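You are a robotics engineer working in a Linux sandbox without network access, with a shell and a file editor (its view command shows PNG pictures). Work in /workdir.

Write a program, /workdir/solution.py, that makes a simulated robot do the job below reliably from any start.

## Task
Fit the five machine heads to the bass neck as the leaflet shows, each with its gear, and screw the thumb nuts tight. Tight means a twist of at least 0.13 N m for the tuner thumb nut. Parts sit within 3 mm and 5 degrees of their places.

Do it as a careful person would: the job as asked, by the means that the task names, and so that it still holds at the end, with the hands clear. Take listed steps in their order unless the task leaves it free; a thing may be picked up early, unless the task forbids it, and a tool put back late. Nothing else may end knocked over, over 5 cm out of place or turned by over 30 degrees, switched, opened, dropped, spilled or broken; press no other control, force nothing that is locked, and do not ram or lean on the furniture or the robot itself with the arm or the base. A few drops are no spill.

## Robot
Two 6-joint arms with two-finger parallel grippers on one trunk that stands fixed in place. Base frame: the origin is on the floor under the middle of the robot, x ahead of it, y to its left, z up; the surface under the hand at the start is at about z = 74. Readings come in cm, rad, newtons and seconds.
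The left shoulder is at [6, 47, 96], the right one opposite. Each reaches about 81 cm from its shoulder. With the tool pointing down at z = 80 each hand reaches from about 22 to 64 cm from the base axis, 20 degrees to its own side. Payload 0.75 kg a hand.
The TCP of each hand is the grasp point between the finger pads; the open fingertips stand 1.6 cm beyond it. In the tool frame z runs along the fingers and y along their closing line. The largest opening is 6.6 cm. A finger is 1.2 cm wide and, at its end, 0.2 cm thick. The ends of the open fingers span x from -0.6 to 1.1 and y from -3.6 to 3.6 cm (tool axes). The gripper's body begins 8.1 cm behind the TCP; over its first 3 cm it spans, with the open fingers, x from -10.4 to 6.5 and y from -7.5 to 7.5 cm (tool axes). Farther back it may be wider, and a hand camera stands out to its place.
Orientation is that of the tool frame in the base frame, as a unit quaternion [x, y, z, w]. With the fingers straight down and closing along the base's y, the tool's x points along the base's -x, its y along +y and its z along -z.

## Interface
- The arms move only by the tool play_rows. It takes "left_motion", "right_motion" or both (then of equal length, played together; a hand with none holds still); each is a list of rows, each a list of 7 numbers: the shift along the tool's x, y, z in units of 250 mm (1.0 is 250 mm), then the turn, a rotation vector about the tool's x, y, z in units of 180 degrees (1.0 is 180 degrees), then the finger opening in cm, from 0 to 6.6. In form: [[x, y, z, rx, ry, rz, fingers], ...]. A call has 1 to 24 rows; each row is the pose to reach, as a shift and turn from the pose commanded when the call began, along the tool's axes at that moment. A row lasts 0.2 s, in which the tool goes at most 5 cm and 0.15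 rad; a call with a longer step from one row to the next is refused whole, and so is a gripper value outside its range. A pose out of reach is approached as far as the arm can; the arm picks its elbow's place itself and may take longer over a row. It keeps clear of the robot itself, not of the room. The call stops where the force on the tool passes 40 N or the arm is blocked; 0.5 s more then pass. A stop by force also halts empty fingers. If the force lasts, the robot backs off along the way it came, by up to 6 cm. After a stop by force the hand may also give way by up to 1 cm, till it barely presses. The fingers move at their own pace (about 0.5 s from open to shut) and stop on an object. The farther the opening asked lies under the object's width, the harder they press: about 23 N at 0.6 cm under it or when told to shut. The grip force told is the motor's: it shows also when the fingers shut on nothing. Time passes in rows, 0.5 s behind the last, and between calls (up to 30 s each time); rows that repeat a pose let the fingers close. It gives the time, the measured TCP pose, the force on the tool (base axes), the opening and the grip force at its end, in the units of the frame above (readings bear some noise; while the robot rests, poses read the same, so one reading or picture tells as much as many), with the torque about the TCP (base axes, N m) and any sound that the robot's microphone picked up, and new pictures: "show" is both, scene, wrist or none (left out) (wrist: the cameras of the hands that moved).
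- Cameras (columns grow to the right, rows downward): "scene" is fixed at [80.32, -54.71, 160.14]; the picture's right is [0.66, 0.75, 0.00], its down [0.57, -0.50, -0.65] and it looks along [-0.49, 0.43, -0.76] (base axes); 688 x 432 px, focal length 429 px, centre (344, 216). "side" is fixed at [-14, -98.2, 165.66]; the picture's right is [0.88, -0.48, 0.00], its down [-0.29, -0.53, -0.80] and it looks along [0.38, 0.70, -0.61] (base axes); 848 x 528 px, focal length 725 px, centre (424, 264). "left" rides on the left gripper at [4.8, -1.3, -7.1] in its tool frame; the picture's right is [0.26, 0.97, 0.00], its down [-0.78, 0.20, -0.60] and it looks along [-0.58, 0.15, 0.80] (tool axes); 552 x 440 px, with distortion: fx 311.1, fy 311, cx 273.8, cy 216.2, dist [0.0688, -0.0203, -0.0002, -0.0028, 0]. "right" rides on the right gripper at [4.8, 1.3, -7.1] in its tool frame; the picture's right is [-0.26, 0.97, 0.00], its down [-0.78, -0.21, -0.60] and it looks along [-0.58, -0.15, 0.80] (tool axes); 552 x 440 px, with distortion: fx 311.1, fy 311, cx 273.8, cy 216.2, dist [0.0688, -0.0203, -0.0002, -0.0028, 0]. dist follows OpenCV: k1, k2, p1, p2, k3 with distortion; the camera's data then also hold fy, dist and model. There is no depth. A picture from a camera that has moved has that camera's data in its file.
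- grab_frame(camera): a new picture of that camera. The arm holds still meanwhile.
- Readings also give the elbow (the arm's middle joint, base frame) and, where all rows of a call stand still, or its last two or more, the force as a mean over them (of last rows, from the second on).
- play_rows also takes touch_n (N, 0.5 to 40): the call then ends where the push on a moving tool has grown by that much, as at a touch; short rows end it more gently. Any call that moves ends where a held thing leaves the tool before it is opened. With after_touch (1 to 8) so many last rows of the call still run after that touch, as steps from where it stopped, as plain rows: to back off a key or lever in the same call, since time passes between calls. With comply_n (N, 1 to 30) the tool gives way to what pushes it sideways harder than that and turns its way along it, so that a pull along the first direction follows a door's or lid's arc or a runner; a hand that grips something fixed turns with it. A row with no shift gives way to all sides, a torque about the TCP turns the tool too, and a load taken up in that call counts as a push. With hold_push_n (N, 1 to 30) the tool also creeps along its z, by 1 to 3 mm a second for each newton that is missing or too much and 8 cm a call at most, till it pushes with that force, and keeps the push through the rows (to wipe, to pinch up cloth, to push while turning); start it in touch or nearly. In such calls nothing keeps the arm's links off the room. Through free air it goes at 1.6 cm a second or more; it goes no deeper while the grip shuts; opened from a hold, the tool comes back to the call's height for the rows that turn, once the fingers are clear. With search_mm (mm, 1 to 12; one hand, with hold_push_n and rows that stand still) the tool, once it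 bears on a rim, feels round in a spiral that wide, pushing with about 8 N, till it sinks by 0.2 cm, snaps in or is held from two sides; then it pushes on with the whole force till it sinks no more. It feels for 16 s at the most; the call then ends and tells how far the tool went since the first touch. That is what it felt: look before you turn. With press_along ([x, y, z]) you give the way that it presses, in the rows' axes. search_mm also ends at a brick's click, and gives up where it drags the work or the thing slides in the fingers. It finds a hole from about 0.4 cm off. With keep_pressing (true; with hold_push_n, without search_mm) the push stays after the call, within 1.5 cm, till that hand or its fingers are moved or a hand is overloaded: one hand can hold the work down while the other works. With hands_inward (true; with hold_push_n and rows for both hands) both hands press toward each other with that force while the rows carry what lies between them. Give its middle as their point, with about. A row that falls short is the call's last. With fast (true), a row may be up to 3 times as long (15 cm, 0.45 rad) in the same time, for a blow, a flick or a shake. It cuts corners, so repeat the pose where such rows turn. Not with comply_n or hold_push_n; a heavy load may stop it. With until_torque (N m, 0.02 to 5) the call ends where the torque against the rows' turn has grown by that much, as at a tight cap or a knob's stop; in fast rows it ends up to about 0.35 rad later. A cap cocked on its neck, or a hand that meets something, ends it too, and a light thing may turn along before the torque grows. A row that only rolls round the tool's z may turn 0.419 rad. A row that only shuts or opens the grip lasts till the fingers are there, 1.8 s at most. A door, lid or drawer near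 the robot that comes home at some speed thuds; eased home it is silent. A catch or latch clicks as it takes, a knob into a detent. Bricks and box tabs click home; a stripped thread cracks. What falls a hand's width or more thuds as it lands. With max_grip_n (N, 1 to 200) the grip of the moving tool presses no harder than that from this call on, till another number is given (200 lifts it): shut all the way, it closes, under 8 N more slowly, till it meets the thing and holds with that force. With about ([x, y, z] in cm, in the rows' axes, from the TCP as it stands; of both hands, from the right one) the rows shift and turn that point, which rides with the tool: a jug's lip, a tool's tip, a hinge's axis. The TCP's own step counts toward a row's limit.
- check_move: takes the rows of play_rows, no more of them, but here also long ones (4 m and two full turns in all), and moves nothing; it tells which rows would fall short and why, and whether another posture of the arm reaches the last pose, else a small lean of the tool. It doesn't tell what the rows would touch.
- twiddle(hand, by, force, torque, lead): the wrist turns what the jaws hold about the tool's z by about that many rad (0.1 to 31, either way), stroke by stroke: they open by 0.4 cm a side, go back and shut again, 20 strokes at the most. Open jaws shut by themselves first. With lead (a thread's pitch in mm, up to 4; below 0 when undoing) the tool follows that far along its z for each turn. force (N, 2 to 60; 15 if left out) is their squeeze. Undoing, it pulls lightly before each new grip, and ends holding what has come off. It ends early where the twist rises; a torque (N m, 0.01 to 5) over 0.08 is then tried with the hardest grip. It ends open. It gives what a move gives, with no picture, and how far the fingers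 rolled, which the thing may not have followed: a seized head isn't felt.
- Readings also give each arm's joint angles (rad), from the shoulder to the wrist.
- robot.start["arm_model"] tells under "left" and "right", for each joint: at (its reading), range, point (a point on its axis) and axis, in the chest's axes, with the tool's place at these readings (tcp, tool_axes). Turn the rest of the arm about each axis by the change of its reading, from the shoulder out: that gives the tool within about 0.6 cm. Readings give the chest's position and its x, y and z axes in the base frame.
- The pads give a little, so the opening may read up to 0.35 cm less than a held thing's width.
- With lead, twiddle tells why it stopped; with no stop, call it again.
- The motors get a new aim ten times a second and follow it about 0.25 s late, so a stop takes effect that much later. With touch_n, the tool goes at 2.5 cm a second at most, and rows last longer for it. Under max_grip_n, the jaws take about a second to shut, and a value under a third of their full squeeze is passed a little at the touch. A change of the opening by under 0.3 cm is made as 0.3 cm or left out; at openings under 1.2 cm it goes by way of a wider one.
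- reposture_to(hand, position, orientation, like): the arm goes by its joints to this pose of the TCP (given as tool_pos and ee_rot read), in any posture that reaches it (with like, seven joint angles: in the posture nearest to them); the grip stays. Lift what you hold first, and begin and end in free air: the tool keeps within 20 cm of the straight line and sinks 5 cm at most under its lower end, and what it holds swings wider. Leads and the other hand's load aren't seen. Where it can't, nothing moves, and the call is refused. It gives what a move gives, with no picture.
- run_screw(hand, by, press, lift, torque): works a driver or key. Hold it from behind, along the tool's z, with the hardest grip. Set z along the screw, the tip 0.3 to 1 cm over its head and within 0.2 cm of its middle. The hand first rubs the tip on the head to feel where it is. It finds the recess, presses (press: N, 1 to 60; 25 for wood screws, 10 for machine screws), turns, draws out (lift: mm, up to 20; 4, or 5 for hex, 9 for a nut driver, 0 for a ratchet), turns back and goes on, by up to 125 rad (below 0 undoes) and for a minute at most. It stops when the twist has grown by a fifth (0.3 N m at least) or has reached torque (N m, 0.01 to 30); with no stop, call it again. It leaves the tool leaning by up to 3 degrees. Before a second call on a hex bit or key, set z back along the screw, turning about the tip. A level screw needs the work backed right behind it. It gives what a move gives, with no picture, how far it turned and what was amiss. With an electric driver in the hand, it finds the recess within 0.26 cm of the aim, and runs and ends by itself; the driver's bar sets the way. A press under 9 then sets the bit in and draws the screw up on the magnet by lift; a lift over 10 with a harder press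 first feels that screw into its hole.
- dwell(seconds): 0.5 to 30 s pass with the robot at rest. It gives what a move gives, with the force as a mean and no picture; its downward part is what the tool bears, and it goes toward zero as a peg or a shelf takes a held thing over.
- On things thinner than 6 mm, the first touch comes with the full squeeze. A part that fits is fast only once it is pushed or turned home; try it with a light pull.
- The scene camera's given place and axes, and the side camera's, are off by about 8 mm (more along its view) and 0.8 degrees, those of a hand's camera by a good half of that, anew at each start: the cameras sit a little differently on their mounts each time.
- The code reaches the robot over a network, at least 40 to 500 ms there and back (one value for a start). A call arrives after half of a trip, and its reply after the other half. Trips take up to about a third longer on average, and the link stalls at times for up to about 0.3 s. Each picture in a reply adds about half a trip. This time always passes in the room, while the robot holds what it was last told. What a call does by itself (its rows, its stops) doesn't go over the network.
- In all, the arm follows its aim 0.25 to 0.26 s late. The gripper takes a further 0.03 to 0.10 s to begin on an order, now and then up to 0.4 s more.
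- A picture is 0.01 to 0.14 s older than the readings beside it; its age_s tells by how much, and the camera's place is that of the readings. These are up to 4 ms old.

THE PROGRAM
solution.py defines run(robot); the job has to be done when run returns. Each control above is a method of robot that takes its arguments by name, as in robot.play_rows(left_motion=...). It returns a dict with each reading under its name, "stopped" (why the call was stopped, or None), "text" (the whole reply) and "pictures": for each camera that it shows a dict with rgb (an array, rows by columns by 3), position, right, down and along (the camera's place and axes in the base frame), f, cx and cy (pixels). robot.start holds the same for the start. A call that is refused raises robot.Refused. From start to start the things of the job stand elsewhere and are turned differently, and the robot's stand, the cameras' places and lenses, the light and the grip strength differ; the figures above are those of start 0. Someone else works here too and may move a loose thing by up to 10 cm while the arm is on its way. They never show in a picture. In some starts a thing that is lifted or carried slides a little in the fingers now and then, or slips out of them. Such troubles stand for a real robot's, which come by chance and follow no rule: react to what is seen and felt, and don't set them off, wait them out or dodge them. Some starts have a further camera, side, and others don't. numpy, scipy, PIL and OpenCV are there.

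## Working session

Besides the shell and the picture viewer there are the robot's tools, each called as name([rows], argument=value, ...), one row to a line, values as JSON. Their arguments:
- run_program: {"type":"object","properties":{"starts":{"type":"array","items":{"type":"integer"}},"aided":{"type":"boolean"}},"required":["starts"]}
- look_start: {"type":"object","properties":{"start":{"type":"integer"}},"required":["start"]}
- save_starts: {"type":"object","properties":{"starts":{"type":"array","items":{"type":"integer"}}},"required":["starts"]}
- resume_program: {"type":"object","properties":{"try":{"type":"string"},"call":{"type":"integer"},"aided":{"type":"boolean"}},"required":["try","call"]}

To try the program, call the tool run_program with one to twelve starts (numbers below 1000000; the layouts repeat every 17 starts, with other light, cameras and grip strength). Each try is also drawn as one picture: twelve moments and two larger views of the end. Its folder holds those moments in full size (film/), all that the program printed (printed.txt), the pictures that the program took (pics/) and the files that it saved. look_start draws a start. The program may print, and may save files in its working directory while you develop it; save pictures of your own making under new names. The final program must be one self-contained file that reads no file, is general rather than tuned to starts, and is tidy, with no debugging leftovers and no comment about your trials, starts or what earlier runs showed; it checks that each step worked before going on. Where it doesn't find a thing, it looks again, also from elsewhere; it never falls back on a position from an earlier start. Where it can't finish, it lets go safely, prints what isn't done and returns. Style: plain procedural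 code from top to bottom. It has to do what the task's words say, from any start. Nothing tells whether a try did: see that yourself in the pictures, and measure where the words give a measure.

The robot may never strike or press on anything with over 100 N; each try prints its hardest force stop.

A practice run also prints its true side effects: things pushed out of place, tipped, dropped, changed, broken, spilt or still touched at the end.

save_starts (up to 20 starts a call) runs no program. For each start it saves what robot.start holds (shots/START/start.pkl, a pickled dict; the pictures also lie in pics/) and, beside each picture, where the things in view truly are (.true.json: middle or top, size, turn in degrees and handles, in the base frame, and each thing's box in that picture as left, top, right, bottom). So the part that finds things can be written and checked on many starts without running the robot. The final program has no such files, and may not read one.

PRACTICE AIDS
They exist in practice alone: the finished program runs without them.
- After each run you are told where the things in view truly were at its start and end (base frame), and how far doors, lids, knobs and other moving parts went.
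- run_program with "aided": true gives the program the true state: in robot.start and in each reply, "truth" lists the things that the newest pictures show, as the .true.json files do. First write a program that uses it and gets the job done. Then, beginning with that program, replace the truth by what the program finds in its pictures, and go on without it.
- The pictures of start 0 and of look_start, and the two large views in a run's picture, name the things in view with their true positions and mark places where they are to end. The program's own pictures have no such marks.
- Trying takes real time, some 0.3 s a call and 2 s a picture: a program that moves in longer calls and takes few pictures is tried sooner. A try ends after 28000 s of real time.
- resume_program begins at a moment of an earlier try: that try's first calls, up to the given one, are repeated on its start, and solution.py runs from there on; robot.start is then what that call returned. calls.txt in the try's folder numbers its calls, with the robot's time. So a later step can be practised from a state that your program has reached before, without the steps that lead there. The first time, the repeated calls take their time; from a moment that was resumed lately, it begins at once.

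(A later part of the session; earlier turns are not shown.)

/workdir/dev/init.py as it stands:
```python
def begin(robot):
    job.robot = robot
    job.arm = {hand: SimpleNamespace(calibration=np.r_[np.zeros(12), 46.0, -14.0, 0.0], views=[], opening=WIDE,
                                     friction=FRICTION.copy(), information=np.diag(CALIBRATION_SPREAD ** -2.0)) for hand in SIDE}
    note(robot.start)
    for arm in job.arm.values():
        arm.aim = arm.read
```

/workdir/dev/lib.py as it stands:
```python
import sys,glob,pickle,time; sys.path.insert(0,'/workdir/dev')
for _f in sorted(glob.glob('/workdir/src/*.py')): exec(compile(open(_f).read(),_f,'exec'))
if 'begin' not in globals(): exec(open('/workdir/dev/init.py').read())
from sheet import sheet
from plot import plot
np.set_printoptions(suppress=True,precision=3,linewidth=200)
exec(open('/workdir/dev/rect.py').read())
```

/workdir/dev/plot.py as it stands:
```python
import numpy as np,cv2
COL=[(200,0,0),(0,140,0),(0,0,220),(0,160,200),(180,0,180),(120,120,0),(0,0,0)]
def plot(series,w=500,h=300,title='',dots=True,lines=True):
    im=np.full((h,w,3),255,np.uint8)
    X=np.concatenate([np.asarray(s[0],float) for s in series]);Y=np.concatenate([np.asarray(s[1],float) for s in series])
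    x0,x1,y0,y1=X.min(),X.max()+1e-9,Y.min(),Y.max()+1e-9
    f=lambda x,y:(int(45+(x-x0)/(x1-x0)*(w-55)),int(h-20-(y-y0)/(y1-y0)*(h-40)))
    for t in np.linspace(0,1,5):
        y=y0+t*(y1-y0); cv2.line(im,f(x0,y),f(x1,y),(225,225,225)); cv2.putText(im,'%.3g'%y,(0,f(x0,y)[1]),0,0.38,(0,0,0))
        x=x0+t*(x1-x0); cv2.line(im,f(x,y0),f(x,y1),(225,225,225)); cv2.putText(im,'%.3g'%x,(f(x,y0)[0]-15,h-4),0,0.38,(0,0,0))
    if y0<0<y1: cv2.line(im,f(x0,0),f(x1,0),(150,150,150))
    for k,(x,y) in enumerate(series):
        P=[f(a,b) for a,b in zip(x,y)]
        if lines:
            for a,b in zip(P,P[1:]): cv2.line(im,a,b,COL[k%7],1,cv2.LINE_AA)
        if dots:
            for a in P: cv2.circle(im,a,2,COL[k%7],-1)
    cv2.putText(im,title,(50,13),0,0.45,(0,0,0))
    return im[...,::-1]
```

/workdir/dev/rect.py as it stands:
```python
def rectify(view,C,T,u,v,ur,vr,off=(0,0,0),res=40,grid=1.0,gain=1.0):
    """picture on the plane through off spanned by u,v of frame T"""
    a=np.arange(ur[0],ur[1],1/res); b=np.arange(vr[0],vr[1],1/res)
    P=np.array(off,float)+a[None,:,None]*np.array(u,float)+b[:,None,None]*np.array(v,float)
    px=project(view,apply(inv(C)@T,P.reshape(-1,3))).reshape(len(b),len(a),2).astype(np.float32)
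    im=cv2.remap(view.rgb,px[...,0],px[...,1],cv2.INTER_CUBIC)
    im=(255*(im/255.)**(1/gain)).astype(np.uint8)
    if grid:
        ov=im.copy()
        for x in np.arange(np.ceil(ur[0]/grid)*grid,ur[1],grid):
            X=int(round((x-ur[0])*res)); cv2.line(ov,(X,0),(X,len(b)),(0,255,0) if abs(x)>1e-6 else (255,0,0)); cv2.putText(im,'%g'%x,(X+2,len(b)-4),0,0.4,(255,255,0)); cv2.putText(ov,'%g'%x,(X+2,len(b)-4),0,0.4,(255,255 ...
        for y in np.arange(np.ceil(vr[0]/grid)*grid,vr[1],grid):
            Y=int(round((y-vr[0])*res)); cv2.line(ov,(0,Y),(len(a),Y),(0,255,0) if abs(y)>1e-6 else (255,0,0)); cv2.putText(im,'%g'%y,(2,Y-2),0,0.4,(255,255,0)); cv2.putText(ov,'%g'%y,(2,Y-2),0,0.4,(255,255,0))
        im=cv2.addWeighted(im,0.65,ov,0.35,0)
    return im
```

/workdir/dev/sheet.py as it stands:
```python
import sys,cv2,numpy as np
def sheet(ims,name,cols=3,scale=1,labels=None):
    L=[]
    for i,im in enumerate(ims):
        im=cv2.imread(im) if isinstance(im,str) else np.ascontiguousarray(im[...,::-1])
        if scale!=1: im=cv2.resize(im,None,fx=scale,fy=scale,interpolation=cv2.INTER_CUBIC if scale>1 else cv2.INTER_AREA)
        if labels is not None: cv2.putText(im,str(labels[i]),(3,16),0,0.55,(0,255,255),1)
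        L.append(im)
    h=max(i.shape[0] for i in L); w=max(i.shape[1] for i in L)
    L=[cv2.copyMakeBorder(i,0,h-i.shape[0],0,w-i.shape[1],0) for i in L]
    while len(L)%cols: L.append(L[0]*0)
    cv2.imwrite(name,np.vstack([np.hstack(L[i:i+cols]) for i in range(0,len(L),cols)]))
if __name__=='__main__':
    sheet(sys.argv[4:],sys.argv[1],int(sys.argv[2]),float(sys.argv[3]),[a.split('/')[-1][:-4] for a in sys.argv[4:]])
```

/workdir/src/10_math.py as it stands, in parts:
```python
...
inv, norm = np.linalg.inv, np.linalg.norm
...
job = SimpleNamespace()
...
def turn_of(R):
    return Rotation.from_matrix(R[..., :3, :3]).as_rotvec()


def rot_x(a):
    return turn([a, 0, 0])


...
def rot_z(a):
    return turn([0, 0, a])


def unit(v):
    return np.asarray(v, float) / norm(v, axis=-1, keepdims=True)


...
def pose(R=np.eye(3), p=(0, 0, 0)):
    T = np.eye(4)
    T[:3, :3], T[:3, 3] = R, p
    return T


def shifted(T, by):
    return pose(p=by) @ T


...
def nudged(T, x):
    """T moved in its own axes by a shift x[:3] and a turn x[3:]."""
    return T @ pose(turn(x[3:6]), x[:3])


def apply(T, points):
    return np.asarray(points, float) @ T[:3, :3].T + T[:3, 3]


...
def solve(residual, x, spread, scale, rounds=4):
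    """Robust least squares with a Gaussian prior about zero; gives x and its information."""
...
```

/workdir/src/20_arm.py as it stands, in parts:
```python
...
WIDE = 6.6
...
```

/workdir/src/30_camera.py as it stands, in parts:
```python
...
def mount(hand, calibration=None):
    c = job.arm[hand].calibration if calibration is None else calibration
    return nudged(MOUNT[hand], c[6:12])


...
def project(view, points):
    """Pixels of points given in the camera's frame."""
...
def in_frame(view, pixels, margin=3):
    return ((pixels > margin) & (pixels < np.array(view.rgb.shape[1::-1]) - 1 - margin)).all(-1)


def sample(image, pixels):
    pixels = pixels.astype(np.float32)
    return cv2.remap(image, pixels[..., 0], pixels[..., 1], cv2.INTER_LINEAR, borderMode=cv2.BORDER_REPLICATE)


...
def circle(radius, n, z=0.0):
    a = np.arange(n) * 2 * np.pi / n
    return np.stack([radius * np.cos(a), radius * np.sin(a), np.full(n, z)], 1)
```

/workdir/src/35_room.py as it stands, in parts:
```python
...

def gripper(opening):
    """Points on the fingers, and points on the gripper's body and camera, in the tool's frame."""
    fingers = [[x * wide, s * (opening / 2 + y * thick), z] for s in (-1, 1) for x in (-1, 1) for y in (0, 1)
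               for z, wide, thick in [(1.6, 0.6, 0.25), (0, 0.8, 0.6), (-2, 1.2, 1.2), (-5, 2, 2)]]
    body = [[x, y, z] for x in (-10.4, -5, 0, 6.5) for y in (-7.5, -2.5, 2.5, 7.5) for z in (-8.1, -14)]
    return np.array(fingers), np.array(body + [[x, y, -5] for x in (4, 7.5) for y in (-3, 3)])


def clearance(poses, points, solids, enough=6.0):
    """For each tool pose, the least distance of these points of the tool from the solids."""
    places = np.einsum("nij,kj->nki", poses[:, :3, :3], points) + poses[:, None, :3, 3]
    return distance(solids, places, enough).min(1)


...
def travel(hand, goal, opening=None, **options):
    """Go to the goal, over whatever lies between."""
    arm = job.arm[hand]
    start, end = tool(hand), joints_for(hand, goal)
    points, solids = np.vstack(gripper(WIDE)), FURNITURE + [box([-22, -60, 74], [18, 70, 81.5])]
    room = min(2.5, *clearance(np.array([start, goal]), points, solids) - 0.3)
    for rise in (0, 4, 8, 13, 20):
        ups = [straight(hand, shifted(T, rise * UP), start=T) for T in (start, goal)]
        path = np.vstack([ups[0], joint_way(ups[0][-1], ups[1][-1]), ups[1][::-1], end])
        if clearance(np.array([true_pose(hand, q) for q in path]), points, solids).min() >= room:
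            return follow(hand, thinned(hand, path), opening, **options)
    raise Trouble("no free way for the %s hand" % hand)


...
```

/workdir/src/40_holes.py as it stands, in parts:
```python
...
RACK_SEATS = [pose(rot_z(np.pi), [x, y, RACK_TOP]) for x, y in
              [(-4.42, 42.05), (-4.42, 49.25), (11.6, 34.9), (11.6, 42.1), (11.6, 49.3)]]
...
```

View /workdir/v/a.png

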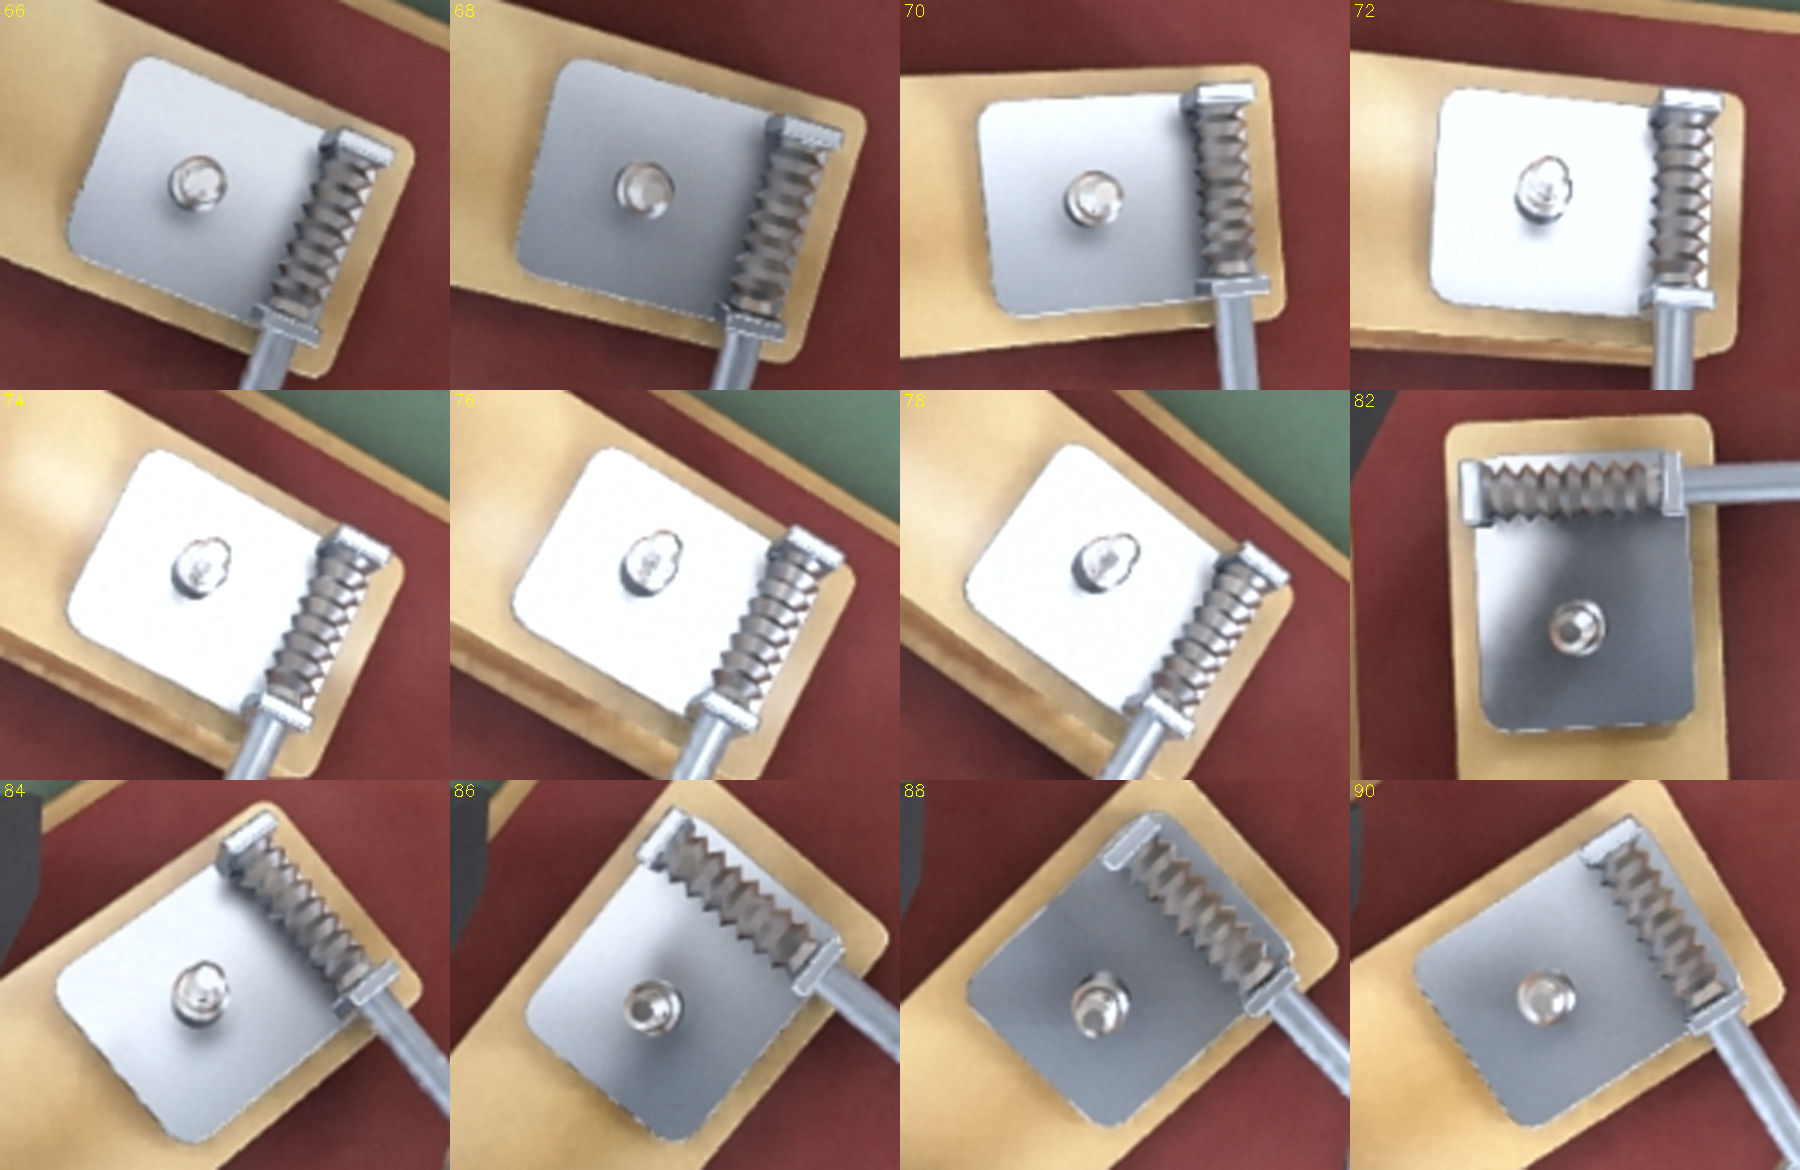

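View /workdir/v/b.png

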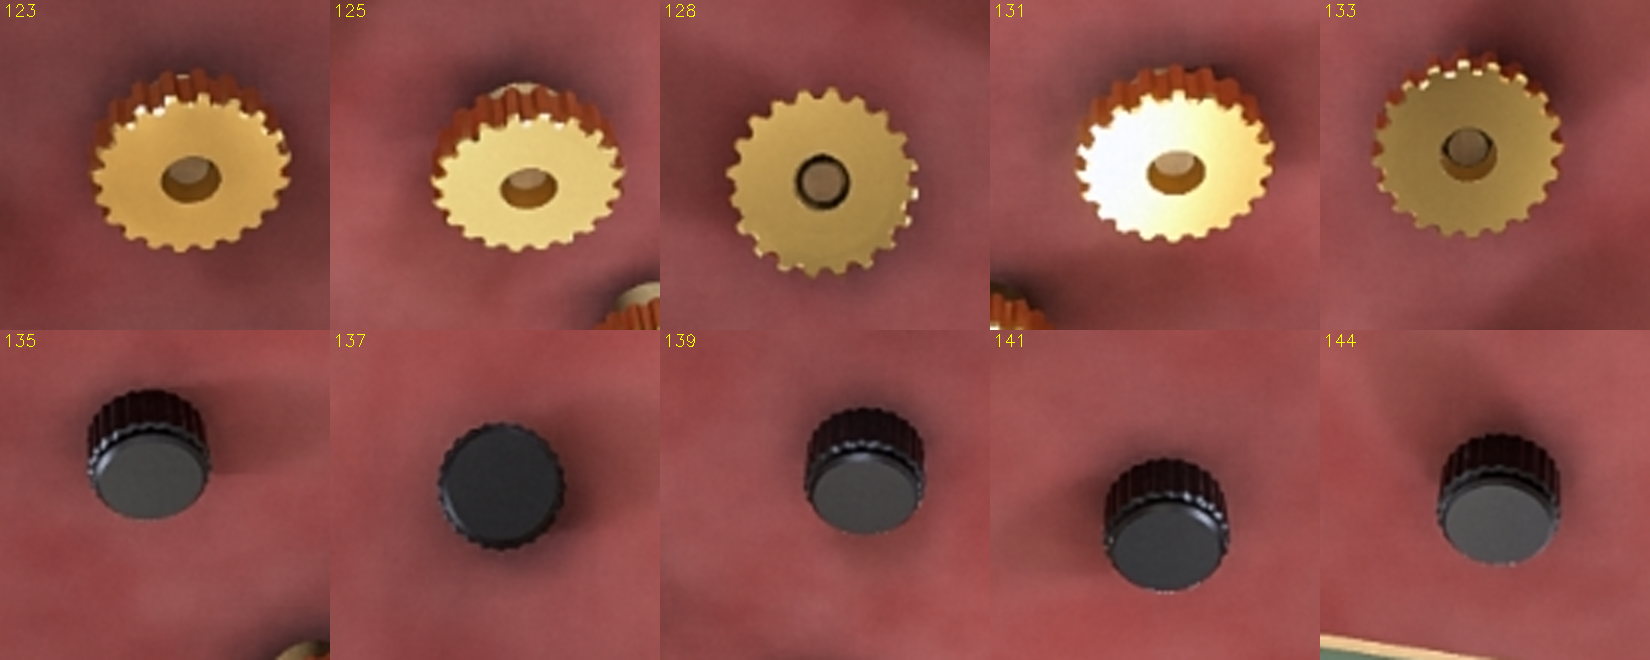

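```bash
cd /workdir && python3 - <<'E'
import re
s=open('src/35_room.py').read()
a=s.index('def gripper(opening):'); b=s.index('def clearance(')
s=s[:a]+'''# A finger in the tool's frame, from its tip back: z, least x, greatest x, thickness.
FINGER = np.array([[1.62, -0.12, 0.9, 0.17], [0, -0.8, 1.35, 0.68], [-2, -1.55, 1.95, 1.45],
                   [-4, -2.3, 2.55, 2.1], [-5.4, -2.7, 3.3, 2.25], [-6.3, -2.5, 3.1, 2.25]])


def finger(side, opening, levels=FINGER[:, 0], across=(0, 1)):
    rows = np.stack([np.interp(-np.array(levels), -FINGER[:, 0], column) for column in FINGER.T], 1)
    return np.array([[low + (high - low) * x, side * (opening / 2 + y * thick), z]
                     for z, low, high, thick in rows for x in across for y in (0, 1)])


def corners(xs, ys, zs):
    return np.array([[x, y, z] for x in xs for y in ys for z in zs], float)


BODY = np.vstack([corners((-3.5, 2.7), (-7.6, -3.8, 0, 3.8, 7.6), (-7.3, -9.5)), corners((4.3, 6.7), (-2.5, 2.5), (-6.6, -9)),
                  corners((-11, -6.5), (-2.5, 2.5), (-9.3, -13.7)), corners((-4, 4), (-4, 4), (-15, -22))])


def gripper(opening):
    """Points on the fingers and on the gripper's body, in the tool's frame."""
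    return np.vstack([finger(-1, opening), finger(1, opening), BODY])


'''+s[b:]
s=s.replace('np.vstack(gripper(WIDE))','gripper(WIDE)')
open('src/35_room.py','w').write(s)
s=open('src/45_survey.py').read().replace('np.vstack(gripper(WIDE))','gripper(WIDE)'); open('src/45_survey.py','w').write(s)
E
cat > dev/fit0.py <<'E'
def drum(radius, low, high, at=(0, 0), n=32):
    return np.vstack([circle(radius, n, low), circle(radius, n, high)]) + [*at, 0]
def along_x(points, y, z):
    return points[:, [2, 0, 1]] + [0, y, z]
def slab(x, y0, y1, r, low, high):
    d = drum(r, low, high, n=16)
    d = np.vstack([d[(d[:,0]*sx>-1e-6)&(d[:,1]*sy>-1e-6)] + [sx*(x-r), y1-r if sy>0 else y0+r, 0] for sx in(-1,1) for sy in(-1,1)])
    return d
P0=dict(px=1.4,py0=-1.4,py1=2.3,pr=0.4,pt=0.2,postr=0.65,postl=3.2,postc=0.08,colr=0.35,colz=0.9,thr=0.24,thz=1.6,wy=1.8,wz=0.6,wr=0.35,bx0=1.15,bx1=1.4,by=0.4,bz=1.05,sr=0.23,dx=5.5,dr=1.5,dt=0.2,dc=0.1,pinr=0.2,pinl=0.5,dry=1.5)
def head_parts(p):
    p=SimpleNamespace(**p)
    pad=np.vstack([drum(1-p.dc/1.5,-p.dt,p.dt,n=48),drum(1,-p.dt+p.dc,p.dt-p.dc,n=48)])*[p.dr,p.dry,1]+[p.dx,p.wy,p.wz]
    return [slab(p.px,p.py0,p.py1,p.pr,0,p.pt), np.vstack([drum(p.postr,-p.postl+p.postc,0),circle(p.postr-p.postc,32,-p.postl)]),
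            drum(p.colr,p.pt,p.colz),drum(p.thr,p.colz,p.thz),along_x(drum(p.wr,-p.bx0,p.bx0),p.wy,p.wz),
            corners((p.bx0,p.bx1),(p.wy-p.by,p.wy+p.by),(p.pt,p.bz)),corners((-p.bx0,-p.bx1),(p.wy-p.by,p.wy+p.by),(p.pt,p.bz)),
            along_x(drum(p.sr,p.bx1,p.dx-p.dr+0.2),p.wy,p.wz),pad,drum(p.pinr,-p.pinl,0,(0,1.9))]
def hull_mask(view, hulls):
    mask=np.zeros(view.rgb.shape[:2],np.uint8)
    for h in hulls: cv2.fillConvexPoly(mask,np.round(np.clip(h,-3000,3000)*16).astype(np.int32),1,shift=4)
    return mask
def finger_mask(view, grow=9):
    M=inv(mount(view.hand)); hulls=[]
    for side in(-1,1):
        levels=np.r_[1.62,np.arange(1,-6.1,-0.5)]
        px=project(view,apply(M,finger(side,view.width,levels,(0,0.5,1)))).reshape(len(levels),-1,2).astype(np.float32)
        hulls+=[cv2.convexHull(np.vstack(px[k:k+2]))[:,0] for k in range(len(px)-1)]
    return cv2.dilate(hull_mask(view,hulls),np.ones((grow,grow),np.uint8))
def outline(view,M,parts,spacing=2.5):
    hulls=[];rows=[];first=0
    for c in parts:
        px=project(view,apply(M,c)); order=cv2.convexHull(px.astype(np.float32),returnPoints=False)[:,0]
        loop=np.r_[order,order[0]]; d=np.diff(px[loop],axis=0); length=np.r_[0,np.cumsum(norm(d,axis=1)+1e-9)]
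        at=np.arange(spacing/2,length[-1],spacing); k=np.searchsorted(length,at)-1; share=(at-length[k])/(length[k+1]-length[k])
        n=unit(np.stack([d[k,1],-d[k,0]],1))
        rows.append(np.c_[loop[k]+first,loop[k+1]+first,share,px[loop[k]]+d[k]*share[:,None],n]); hulls.append(px[order]); first+=len(c)
    r=np.vstack(rows); mask=hull_mask(view,hulls)
    if 'fingers' not in view.maps: view.maps['fingers']=finger_mask(view)
    o=r[:,3:5]+2.2*r[:,5:7]; ok=in_frame(view,o); r,o=r[ok],np.round(o[ok]).astype(int)
    return r[(mask|view.maps['fingers'])[o[:,1],o[:,0]]==0]
def metal(view):
    if 'metal' not in view.maps:
        f=cv2.GaussianBlur(view.rgb.astype(np.float32),(0,0),0.7)+6
        a,b=np.log(f[...,0]/f[...,1]),np.log(f[...,2]/f[...,1])
        view.maps['metal']=np.exp(-0.5*(np.where(a>0,a/0.25,a/0.12)**2+(np.minimum(b-0.03,0)/0.1)**2)).astype(np.float32)
    return view.maps['metal']
def edges(view,r,reach):
    steps=np.arange(-reach-2,reach+2.1,0.5)
    px=r[:,None,3:5]+steps[:,None]*r[:,None,5:7]
    col=sample(view.maps.setdefault('f',view.rgb.astype(np.float32)),px); m=sample(metal(view),px)
    g=norm(col[:,5:-3]-col[:,3:-5],axis=2); drop=m[:,:-8]-m[:,8:]; at=steps[4:-4]
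    s=np.sqrt(g)*np.maximum(drop+0.15,0.02)*np.exp(-0.5*(at/reach)**2)
    k=s.argmax(1); near=abs(at-at[k][:,None])<1.3
    top=(g*near).max(1); w=np.maximum(g-top[:,None]/2,0)*near+1e-9
    return (w*at).sum(1)/w.sum(1), np.clip(s.max(1)/3,0,1)
def draw(view,r,off=None,scale=3,pad=15):
    lo=np.maximum(r[:,3:5].min(0).astype(int)-pad,0); hi=r[:,3:5].max(0).astype(int)+pad
    im=cv2.resize(view.rgb[lo[1]:hi[1],lo[0]:hi[0]],None,fx=scale,fy=scale,interpolation=cv2.INTER_CUBIC)
    for p in r[:,3:5]: cv2.circle(im,tuple(((p-lo+0.5)*scale*16-8).astype(int)),14,(0,255,0),-1,cv2.LINE_AA,4)
    return im
E
cat > dev/t1.py <<'E'
exec(open('/workdir/dev/lib.py').read()); exec(open('/workdir/dev/fit0.py').read())
d=pickle.load(open('runs/009_start3/log.pkl','rb')); L=d['log']; job.arm=d['arm']
g=[e for e in L if e['tag']=='lie']
parts=head_parts(P0); V=np.vstack(parts)
def fit(es,H,reaches):
    for reach in reaches:
        obs=[]
        for e in es:
            r=outline(e['view'],inv(e['C'])@H,parts); off,w=edges(e['view'],r,reach)
            P=V[r[:,0].astype(int)]*(1-r[:,2:3])+V[r[:,1].astype(int)]*r[:,2:3]
            obs.append((e,P,r[:,3:5]+off[:,None]*r[:,5:7],r[:,5:7],w))
        res=lambda x: np.concatenate([((project(e['view'],apply(inv(e['C'])@nudged(H,x),P))-t)*n).sum(1)*w for e,P,t,n,w in obs])
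        x,_=solve(res,np.zeros(6),np.ones(6),max(reach/6,0.4),2); H=nudged(H,x)
    return H,np.abs(res(x)).mean()
best=[]
for yaw in range(0,360,30):
    R=rot_z(np.radians(yaw))@rot_x(-np.radians(58)); H=pose(R,np.array([-12.2,12.3,76.5])-R@[2.3,1.4,-0.8])
    H,s=fit(g[:14:2],H,[30,30,20,20,12,8,5,3]); best.append((s,yaw,H)); print(yaw,round(s,2),H[:3,3],H[2,:3])
H=min(best,key=lambda t:t[0])[2]
Hs=[]
for e in g:
    h,s=fit([e],H,[8,5,3,3,2]); Hs.append(h); print(e['n'],round(s,2),h[:3,3],np.degrees(turn_of(h[:3,:3]@H[:3,:3].T)))
pickle.dump(Hs,open('dev/Hs.pkl','wb'))
sheet([draw(e['view'],outline(e['view'],inv(e['C'])@h,parts),scale=2) for e,h in list(zip(g,Hs))[::2]],'v/a.png',4)
v=g[0]['view']; im=v.rgb.copy(); im[finger_mask(v,1)>0,0]=120; sheet([im,np.dstack([metal(v)*255]*3).astype(np.uint8)],'v/b.png',2)
E
python3 dev/t1.py
```

```text
0 0.21 [-14.347  11.666  77.891] [-0.181 -0.605  0.775]
30 0.3 [-14.574  10.893  77.463] [ 0.534 -0.639  0.553]
60 0.28 [-13.352  10.149  77.878] [-0.173 -0.773  0.611]
90 1.11 [-11.083  10.175  77.524] [ 0.1   -0.836  0.54 ]
120 1.12 [-11.081  10.179  77.528] [ 0.099 -0.836  0.54 ]
150 1.12 [-11.081  10.179  77.528] [ 0.099 -0.836  0.54 ]
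180 1.07 [-10.951  10.258  77.58 ] [ 0.071 -0.817  0.572]
210 0.34 [-10.361  12.452  77.571] [-0.04  -0.87   0.491]
240 0.29 [-10.242  13.826  78.279] [ 0.144 -0.733  0.665]
270 0.32 [-12.868  14.127  79.077] [-0.331 -0.783  0.527]
300 0.37 [-14.365  13.973  76.989] [-0.094 -0.657  0.748]
330 0.35 [-14.652  14.169  76.826] [ 0.14  -0.511  0.848]
92 0.13 [-14.397  11.751  77.716] [ 4.93  -1.393 -3.225]
94 0.14 [-14.404  11.505  77.913] [ 8.107 -1.166 -0.352]
96 0.14 [-14.494  11.574  77.477] [21.178  4.812 -3.897]
99 0.17 [-14.221  11.267  77.466] [-25.231  -6.589   8.158]
101 0.14 [-14.284  11.57   77.841] [ 1.957 -0.685  1.692]
103 0.16 [-14.129  12.145  78.737] [-20.323   5.05    3.179]
105 0.17 [-14.528  10.982  77.11 ] [ -1.597 -12.484  11.05 ]
107 0.14 [-14.312  11.185  77.585] [-1.724 -5.992  9.471]
109 0.15 [-14.455  11.375  77.449] [-10.517  -3.82    4.776]
111 0.17 [-14.695  11.418  76.545] [23.87  -2.214 -4.117]
113 0.13 [-14.412  11.918  78.358] [-11.403  -4.651  -1.299]
115 0.18 [-14.443  11.6    77.892] [-1.165 -6.331  5.505]
117 0.13 [-14.364  11.562  77.853] [-6.061 -1.449  4.06 ]
119 0.12 [-14.356  11.758  77.801] [ 3.33   2.372 -3.272]
```

```bash
cd /workdir && sed -i 's/return H,np.abs(res(x)).mean()/return H,-np.concatenate([o[4] for o in obs]).mean()/' dev/t1.py && python3 dev/t1.py | tail -14
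```

```text
92 -0.91 [-10.92   10.341  77.619] [-3.567 -1.283  0.044]
94 -0.93 [-10.95   10.333  77.74 ] [-4.089 -1.436 -0.484]
96 -0.92 [-10.92   10.299  77.668] [-0.294  1.136 -0.609]
99 -0.93 [-11.127  10.253  77.575] [-0.628 -1.391  1.082]
101 -0.84 [-11.085   9.91   77.336] [ 0.478  0.972 -1.011]
103 -0.95 [-11.129  10.14   77.42 ] [-0.995 -1.45   1.3  ]
105 -0.86 [-11.094   9.922  77.284] [-0.138  0.674 -0.324]
107 -0.83 [-11.051  10.016  77.399] [ 0.279  0.241 -0.163]
109 -0.96 [-11.105   9.932  77.232] [ 2.165  1.148 -0.823]
111 -0.98 [-11.11   10.127  77.465] [-1.414 -0.712  0.787]
113 -0.95 [-11.136  10.157  77.542] [-2.57  -0.59   0.528]
115 -0.82 [-11.025  10.193  77.561] [-1.176 -0.501  1.267]
117 -0.83 [-11.149   9.944  77.394] [ 0.812 -0.945  0.502]
119 -0.91 [-11.104  10.164  77.618] [-3.052 -1.231  0.636]
```

View /workdir/v/a.png

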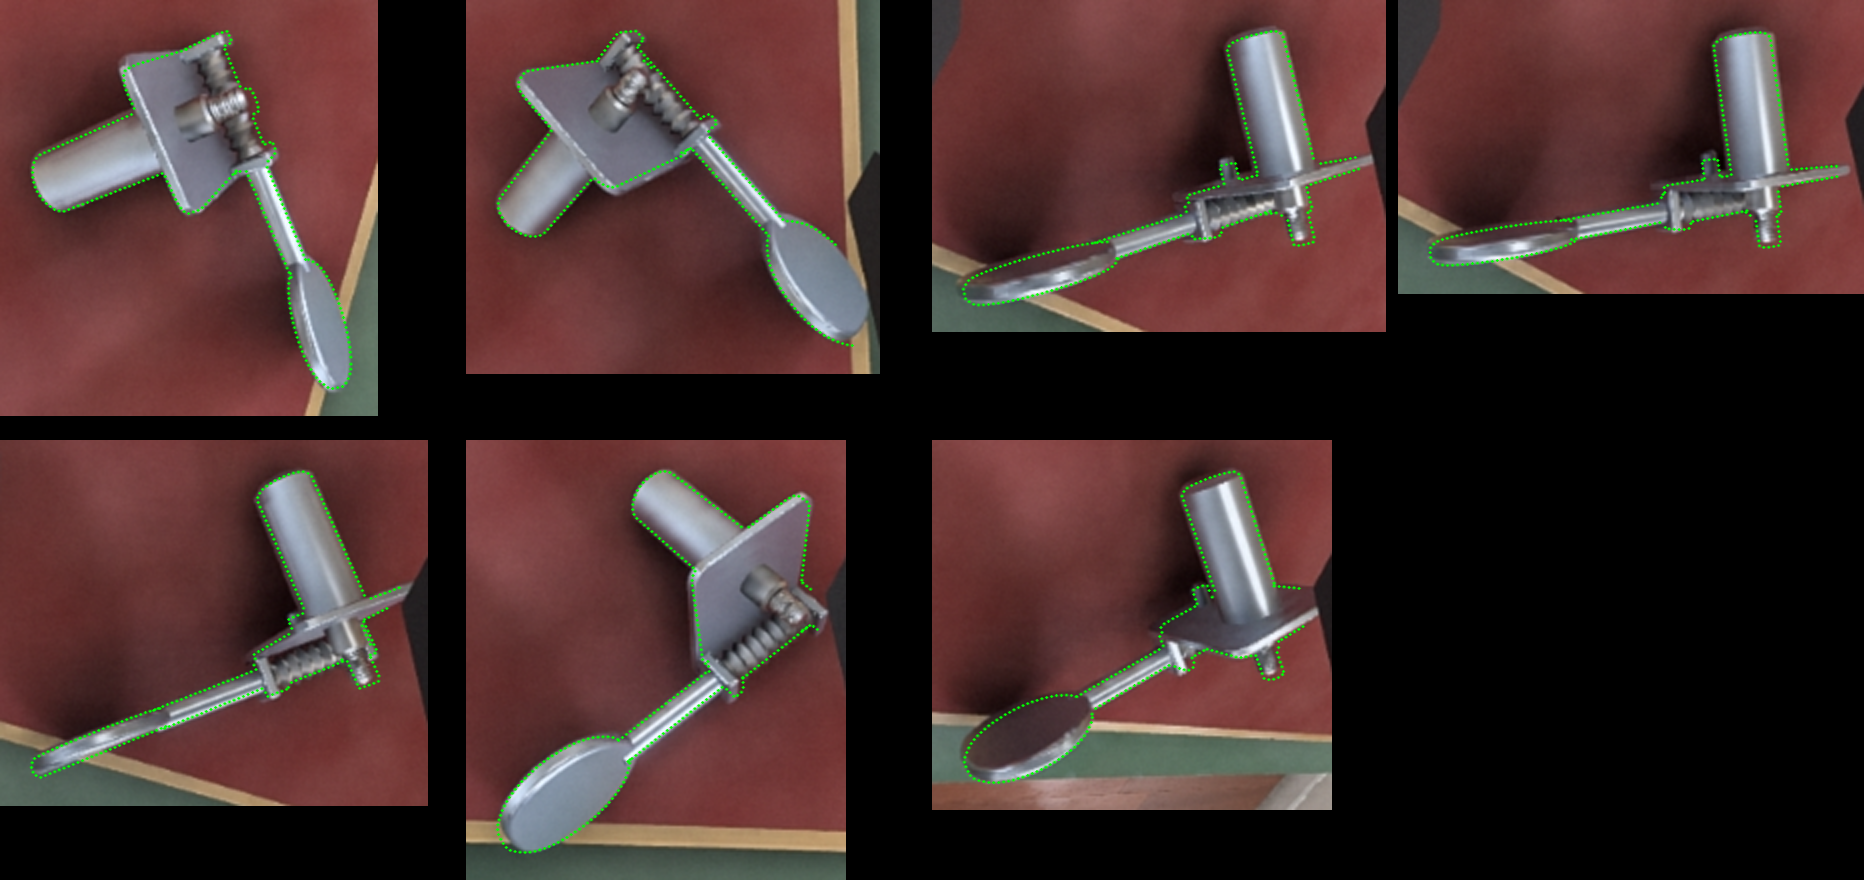

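View /workdir/v/b.png

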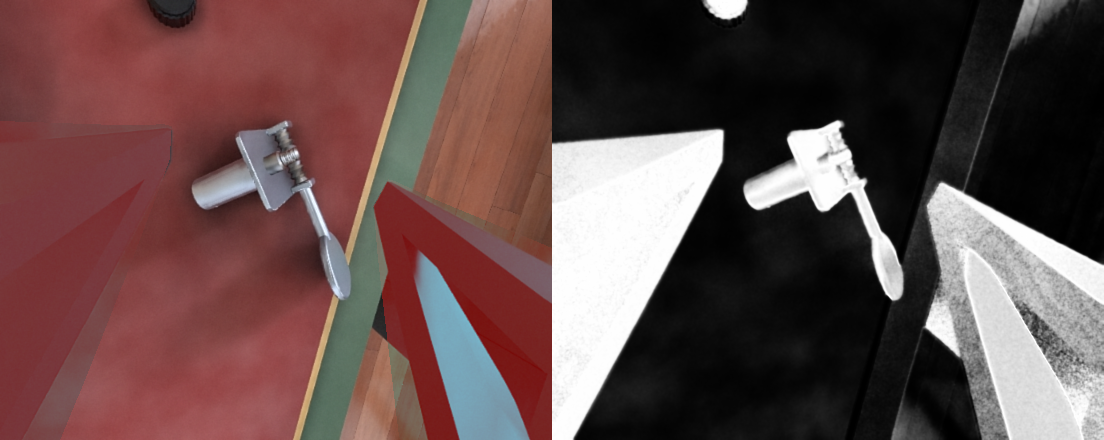

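```bash
cd /workdir && cat > dev/t2.py <<'E'
exec(open('/workdir/dev/lib.py').read()); exec(open('/workdir/dev/fit0.py').read())
d=pickle.load(open('runs/009_start3/log.pkl','rb')); L=d['log']; job.arm=d['arm']
g=[e for e in L if e['tag']=='lie']; gr=[e for e in L if e['tag']=='rack']
es=g+gr
Hl=pickle.load(open('dev/Hs.pkl','rb'))[3]; Hr=RACK_SEATS[2].copy()
keys=[k for k in P0]; p=dict(P0); 
sh=np.zeros((len(es),3))
for it,reach in enumerate([10,8,6,5,4,3,3,2.5,2,2,2]):
    parts=head_parts(p); V=np.vstack(parts); obs=[]
    for i,e in enumerate(es):
        H=Hl if i<len(g) else Hr
        r=outline(e['view'],inv(e['C'])@shifted(H,sh[i]),parts); off,w=edges(e['view'],r,reach)
        obs.append((e,r,r[:,3:5]+off[:,None]*r[:,5:7],w))
    nk=len(keys); dp=np.array([p[k]-P0[k] for k in keys])
    def res(x,split=False):
        V=np.vstack(head_parts({k:P0[k]+x[j] for j,k in enumerate(keys)})); out=[]
        for i,(e,r,t,w) in enumerate(obs):
            H=nudged(Hl,x[nk:nk+6]) if i<len(g) else nudged(Hr,x[nk+6:nk+12])
            P=V[r[:,0].astype(int)]*(1-r[:,2:3])+V[r[:,1].astype(int)]*r[:,2:3]
            out.append(((project(e['view'],apply(inv(e['C'])@shifted(H,x[nk+12+3*i:nk+15+3*i]),P))-t)*r[:,5:7]).sum(1)*w)
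        return out if split else np.concatenate(out)
    x,I=solve(res,np.r_[dp,np.zeros(12),sh.ravel()],np.r_[np.full(nk,0.1),np.ones(12),np.full(sh.size,0.004)],max(reach/5,0.4),2)
    p={k:P0[k]+x[j] for j,k in enumerate(keys)}; Hl=nudged(Hl,x[nk:nk+6]); Hr=nudged(Hr,x[nk+6:nk+12]); sh=x[nk+12:].reshape(-1,3)
    x[nk:nk+12]=0; print(it,np.median(abs(res(x))))
print({k:round(float(v),3) for k,v in p.items()})
print(Hl,'\n',Hr,'\n',sh)
pickle.dump((p,Hl,Hr),open('dev/headfit.pkl','wb'))
parts=head_parts(p)
sheet([draw(e['view'],outline(e['view'],inv(e['C'])@shifted(Hl if i<len(g) else Hr,sh[i]),parts,4),scale=2.5) for i,e in list(enumerate(es)) if i in(0,3,7,9,11,12,16,23)],'v/a.png',4)
E
time python3 dev/t2.py
```

```text
0 0.6981555013513506
1 0.6219421596647755
2 0.5617090042525636
3 0.5176218387569456
4 0.4793799981459118
5 0.4188253291014675
6 0.4124686871550139
7 0.38564479324931256
8 0.35208195821548194
9 0.3499352520295179
10 0.3419661297290719
{'px': 1.519, 'py0': -1.478, 'py1': 2.449, 'pr': 0.398, 'pt': 0.173, 'postr': 0.695, 'postl': 3.049, 'postc': 0.032, 'colr': 0.233, 'colz': 0.84, 'thr': 0.119, 'thz': 1.523, 'wy': 1.871, 'wz': 0.718, 'wr': 0.243, 'bx0': 1.247, 'bx1': 1.445, 'by': 0.399, 'bz': 1.16, 'sr': 0.253, 'dx': 5.356, 'dr': 1.49, 'dt': 0.187, 'dc': 0.106, 'pinr': 0.177, 'pinl': 0.547, 'dry': 1.662}
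[[ -0.625  -0.461  -0.63  -11.093]
 [  0.775  -0.271  -0.57   10.204]
 [  0.092  -0.845   0.527  77.472]
 [  0.      0.      0.      1.   ]] 
 [[-1.     0.002  0.004 11.55 ]
 [-0.002 -1.    -0.018 34.894]
 [ 0.004 -0.018  1.    78.904]
 [ 0.     0.     0.     1.   ]] 
 [[ 0.024  0.004 -0.01 ]
 [ 0.044  0.033 -0.005]
 [ 0.049  0.046 -0.007]
 [-0.024 -0.003 -0.002]
 [-0.018 -0.002  0.   ]
 [-0.021  0.008 -0.006]
 [ 0.     0.    -0.002]
 [ 0.009 -0.001 -0.002]
 [-0.021 -0.011  0.006]
 [-0.015 -0.02   0.009]
 [-0.032 -0.022  0.001]
 [ 0.009 -0.009  0.002]
 [ 0.002 -0.005  0.013]
 [-0.008 -0.02   0.002]
 [-0.013  0.004  0.   ]
 [-0.003  0.002 -0.   ]
 [ 0.008 -0.002  0.002]
 [ 0.007 -0.009 -0.002]
 [ 0.004 -0.     0.   ]
 [ 0.012 -0.001  0.003]
 [ 0.004 -0.008  0.001]
 [-0.024  0.013  0.002]
 [-0.004  0.007 -0.004]
 [-0.017  0.002 -0.001]
 [ 0.017 -0.01  -0.003]
 [ 0.009  0.003  0.002]]
real	0m7.810s
user	0m10.087s
sys	0m0.164s
```

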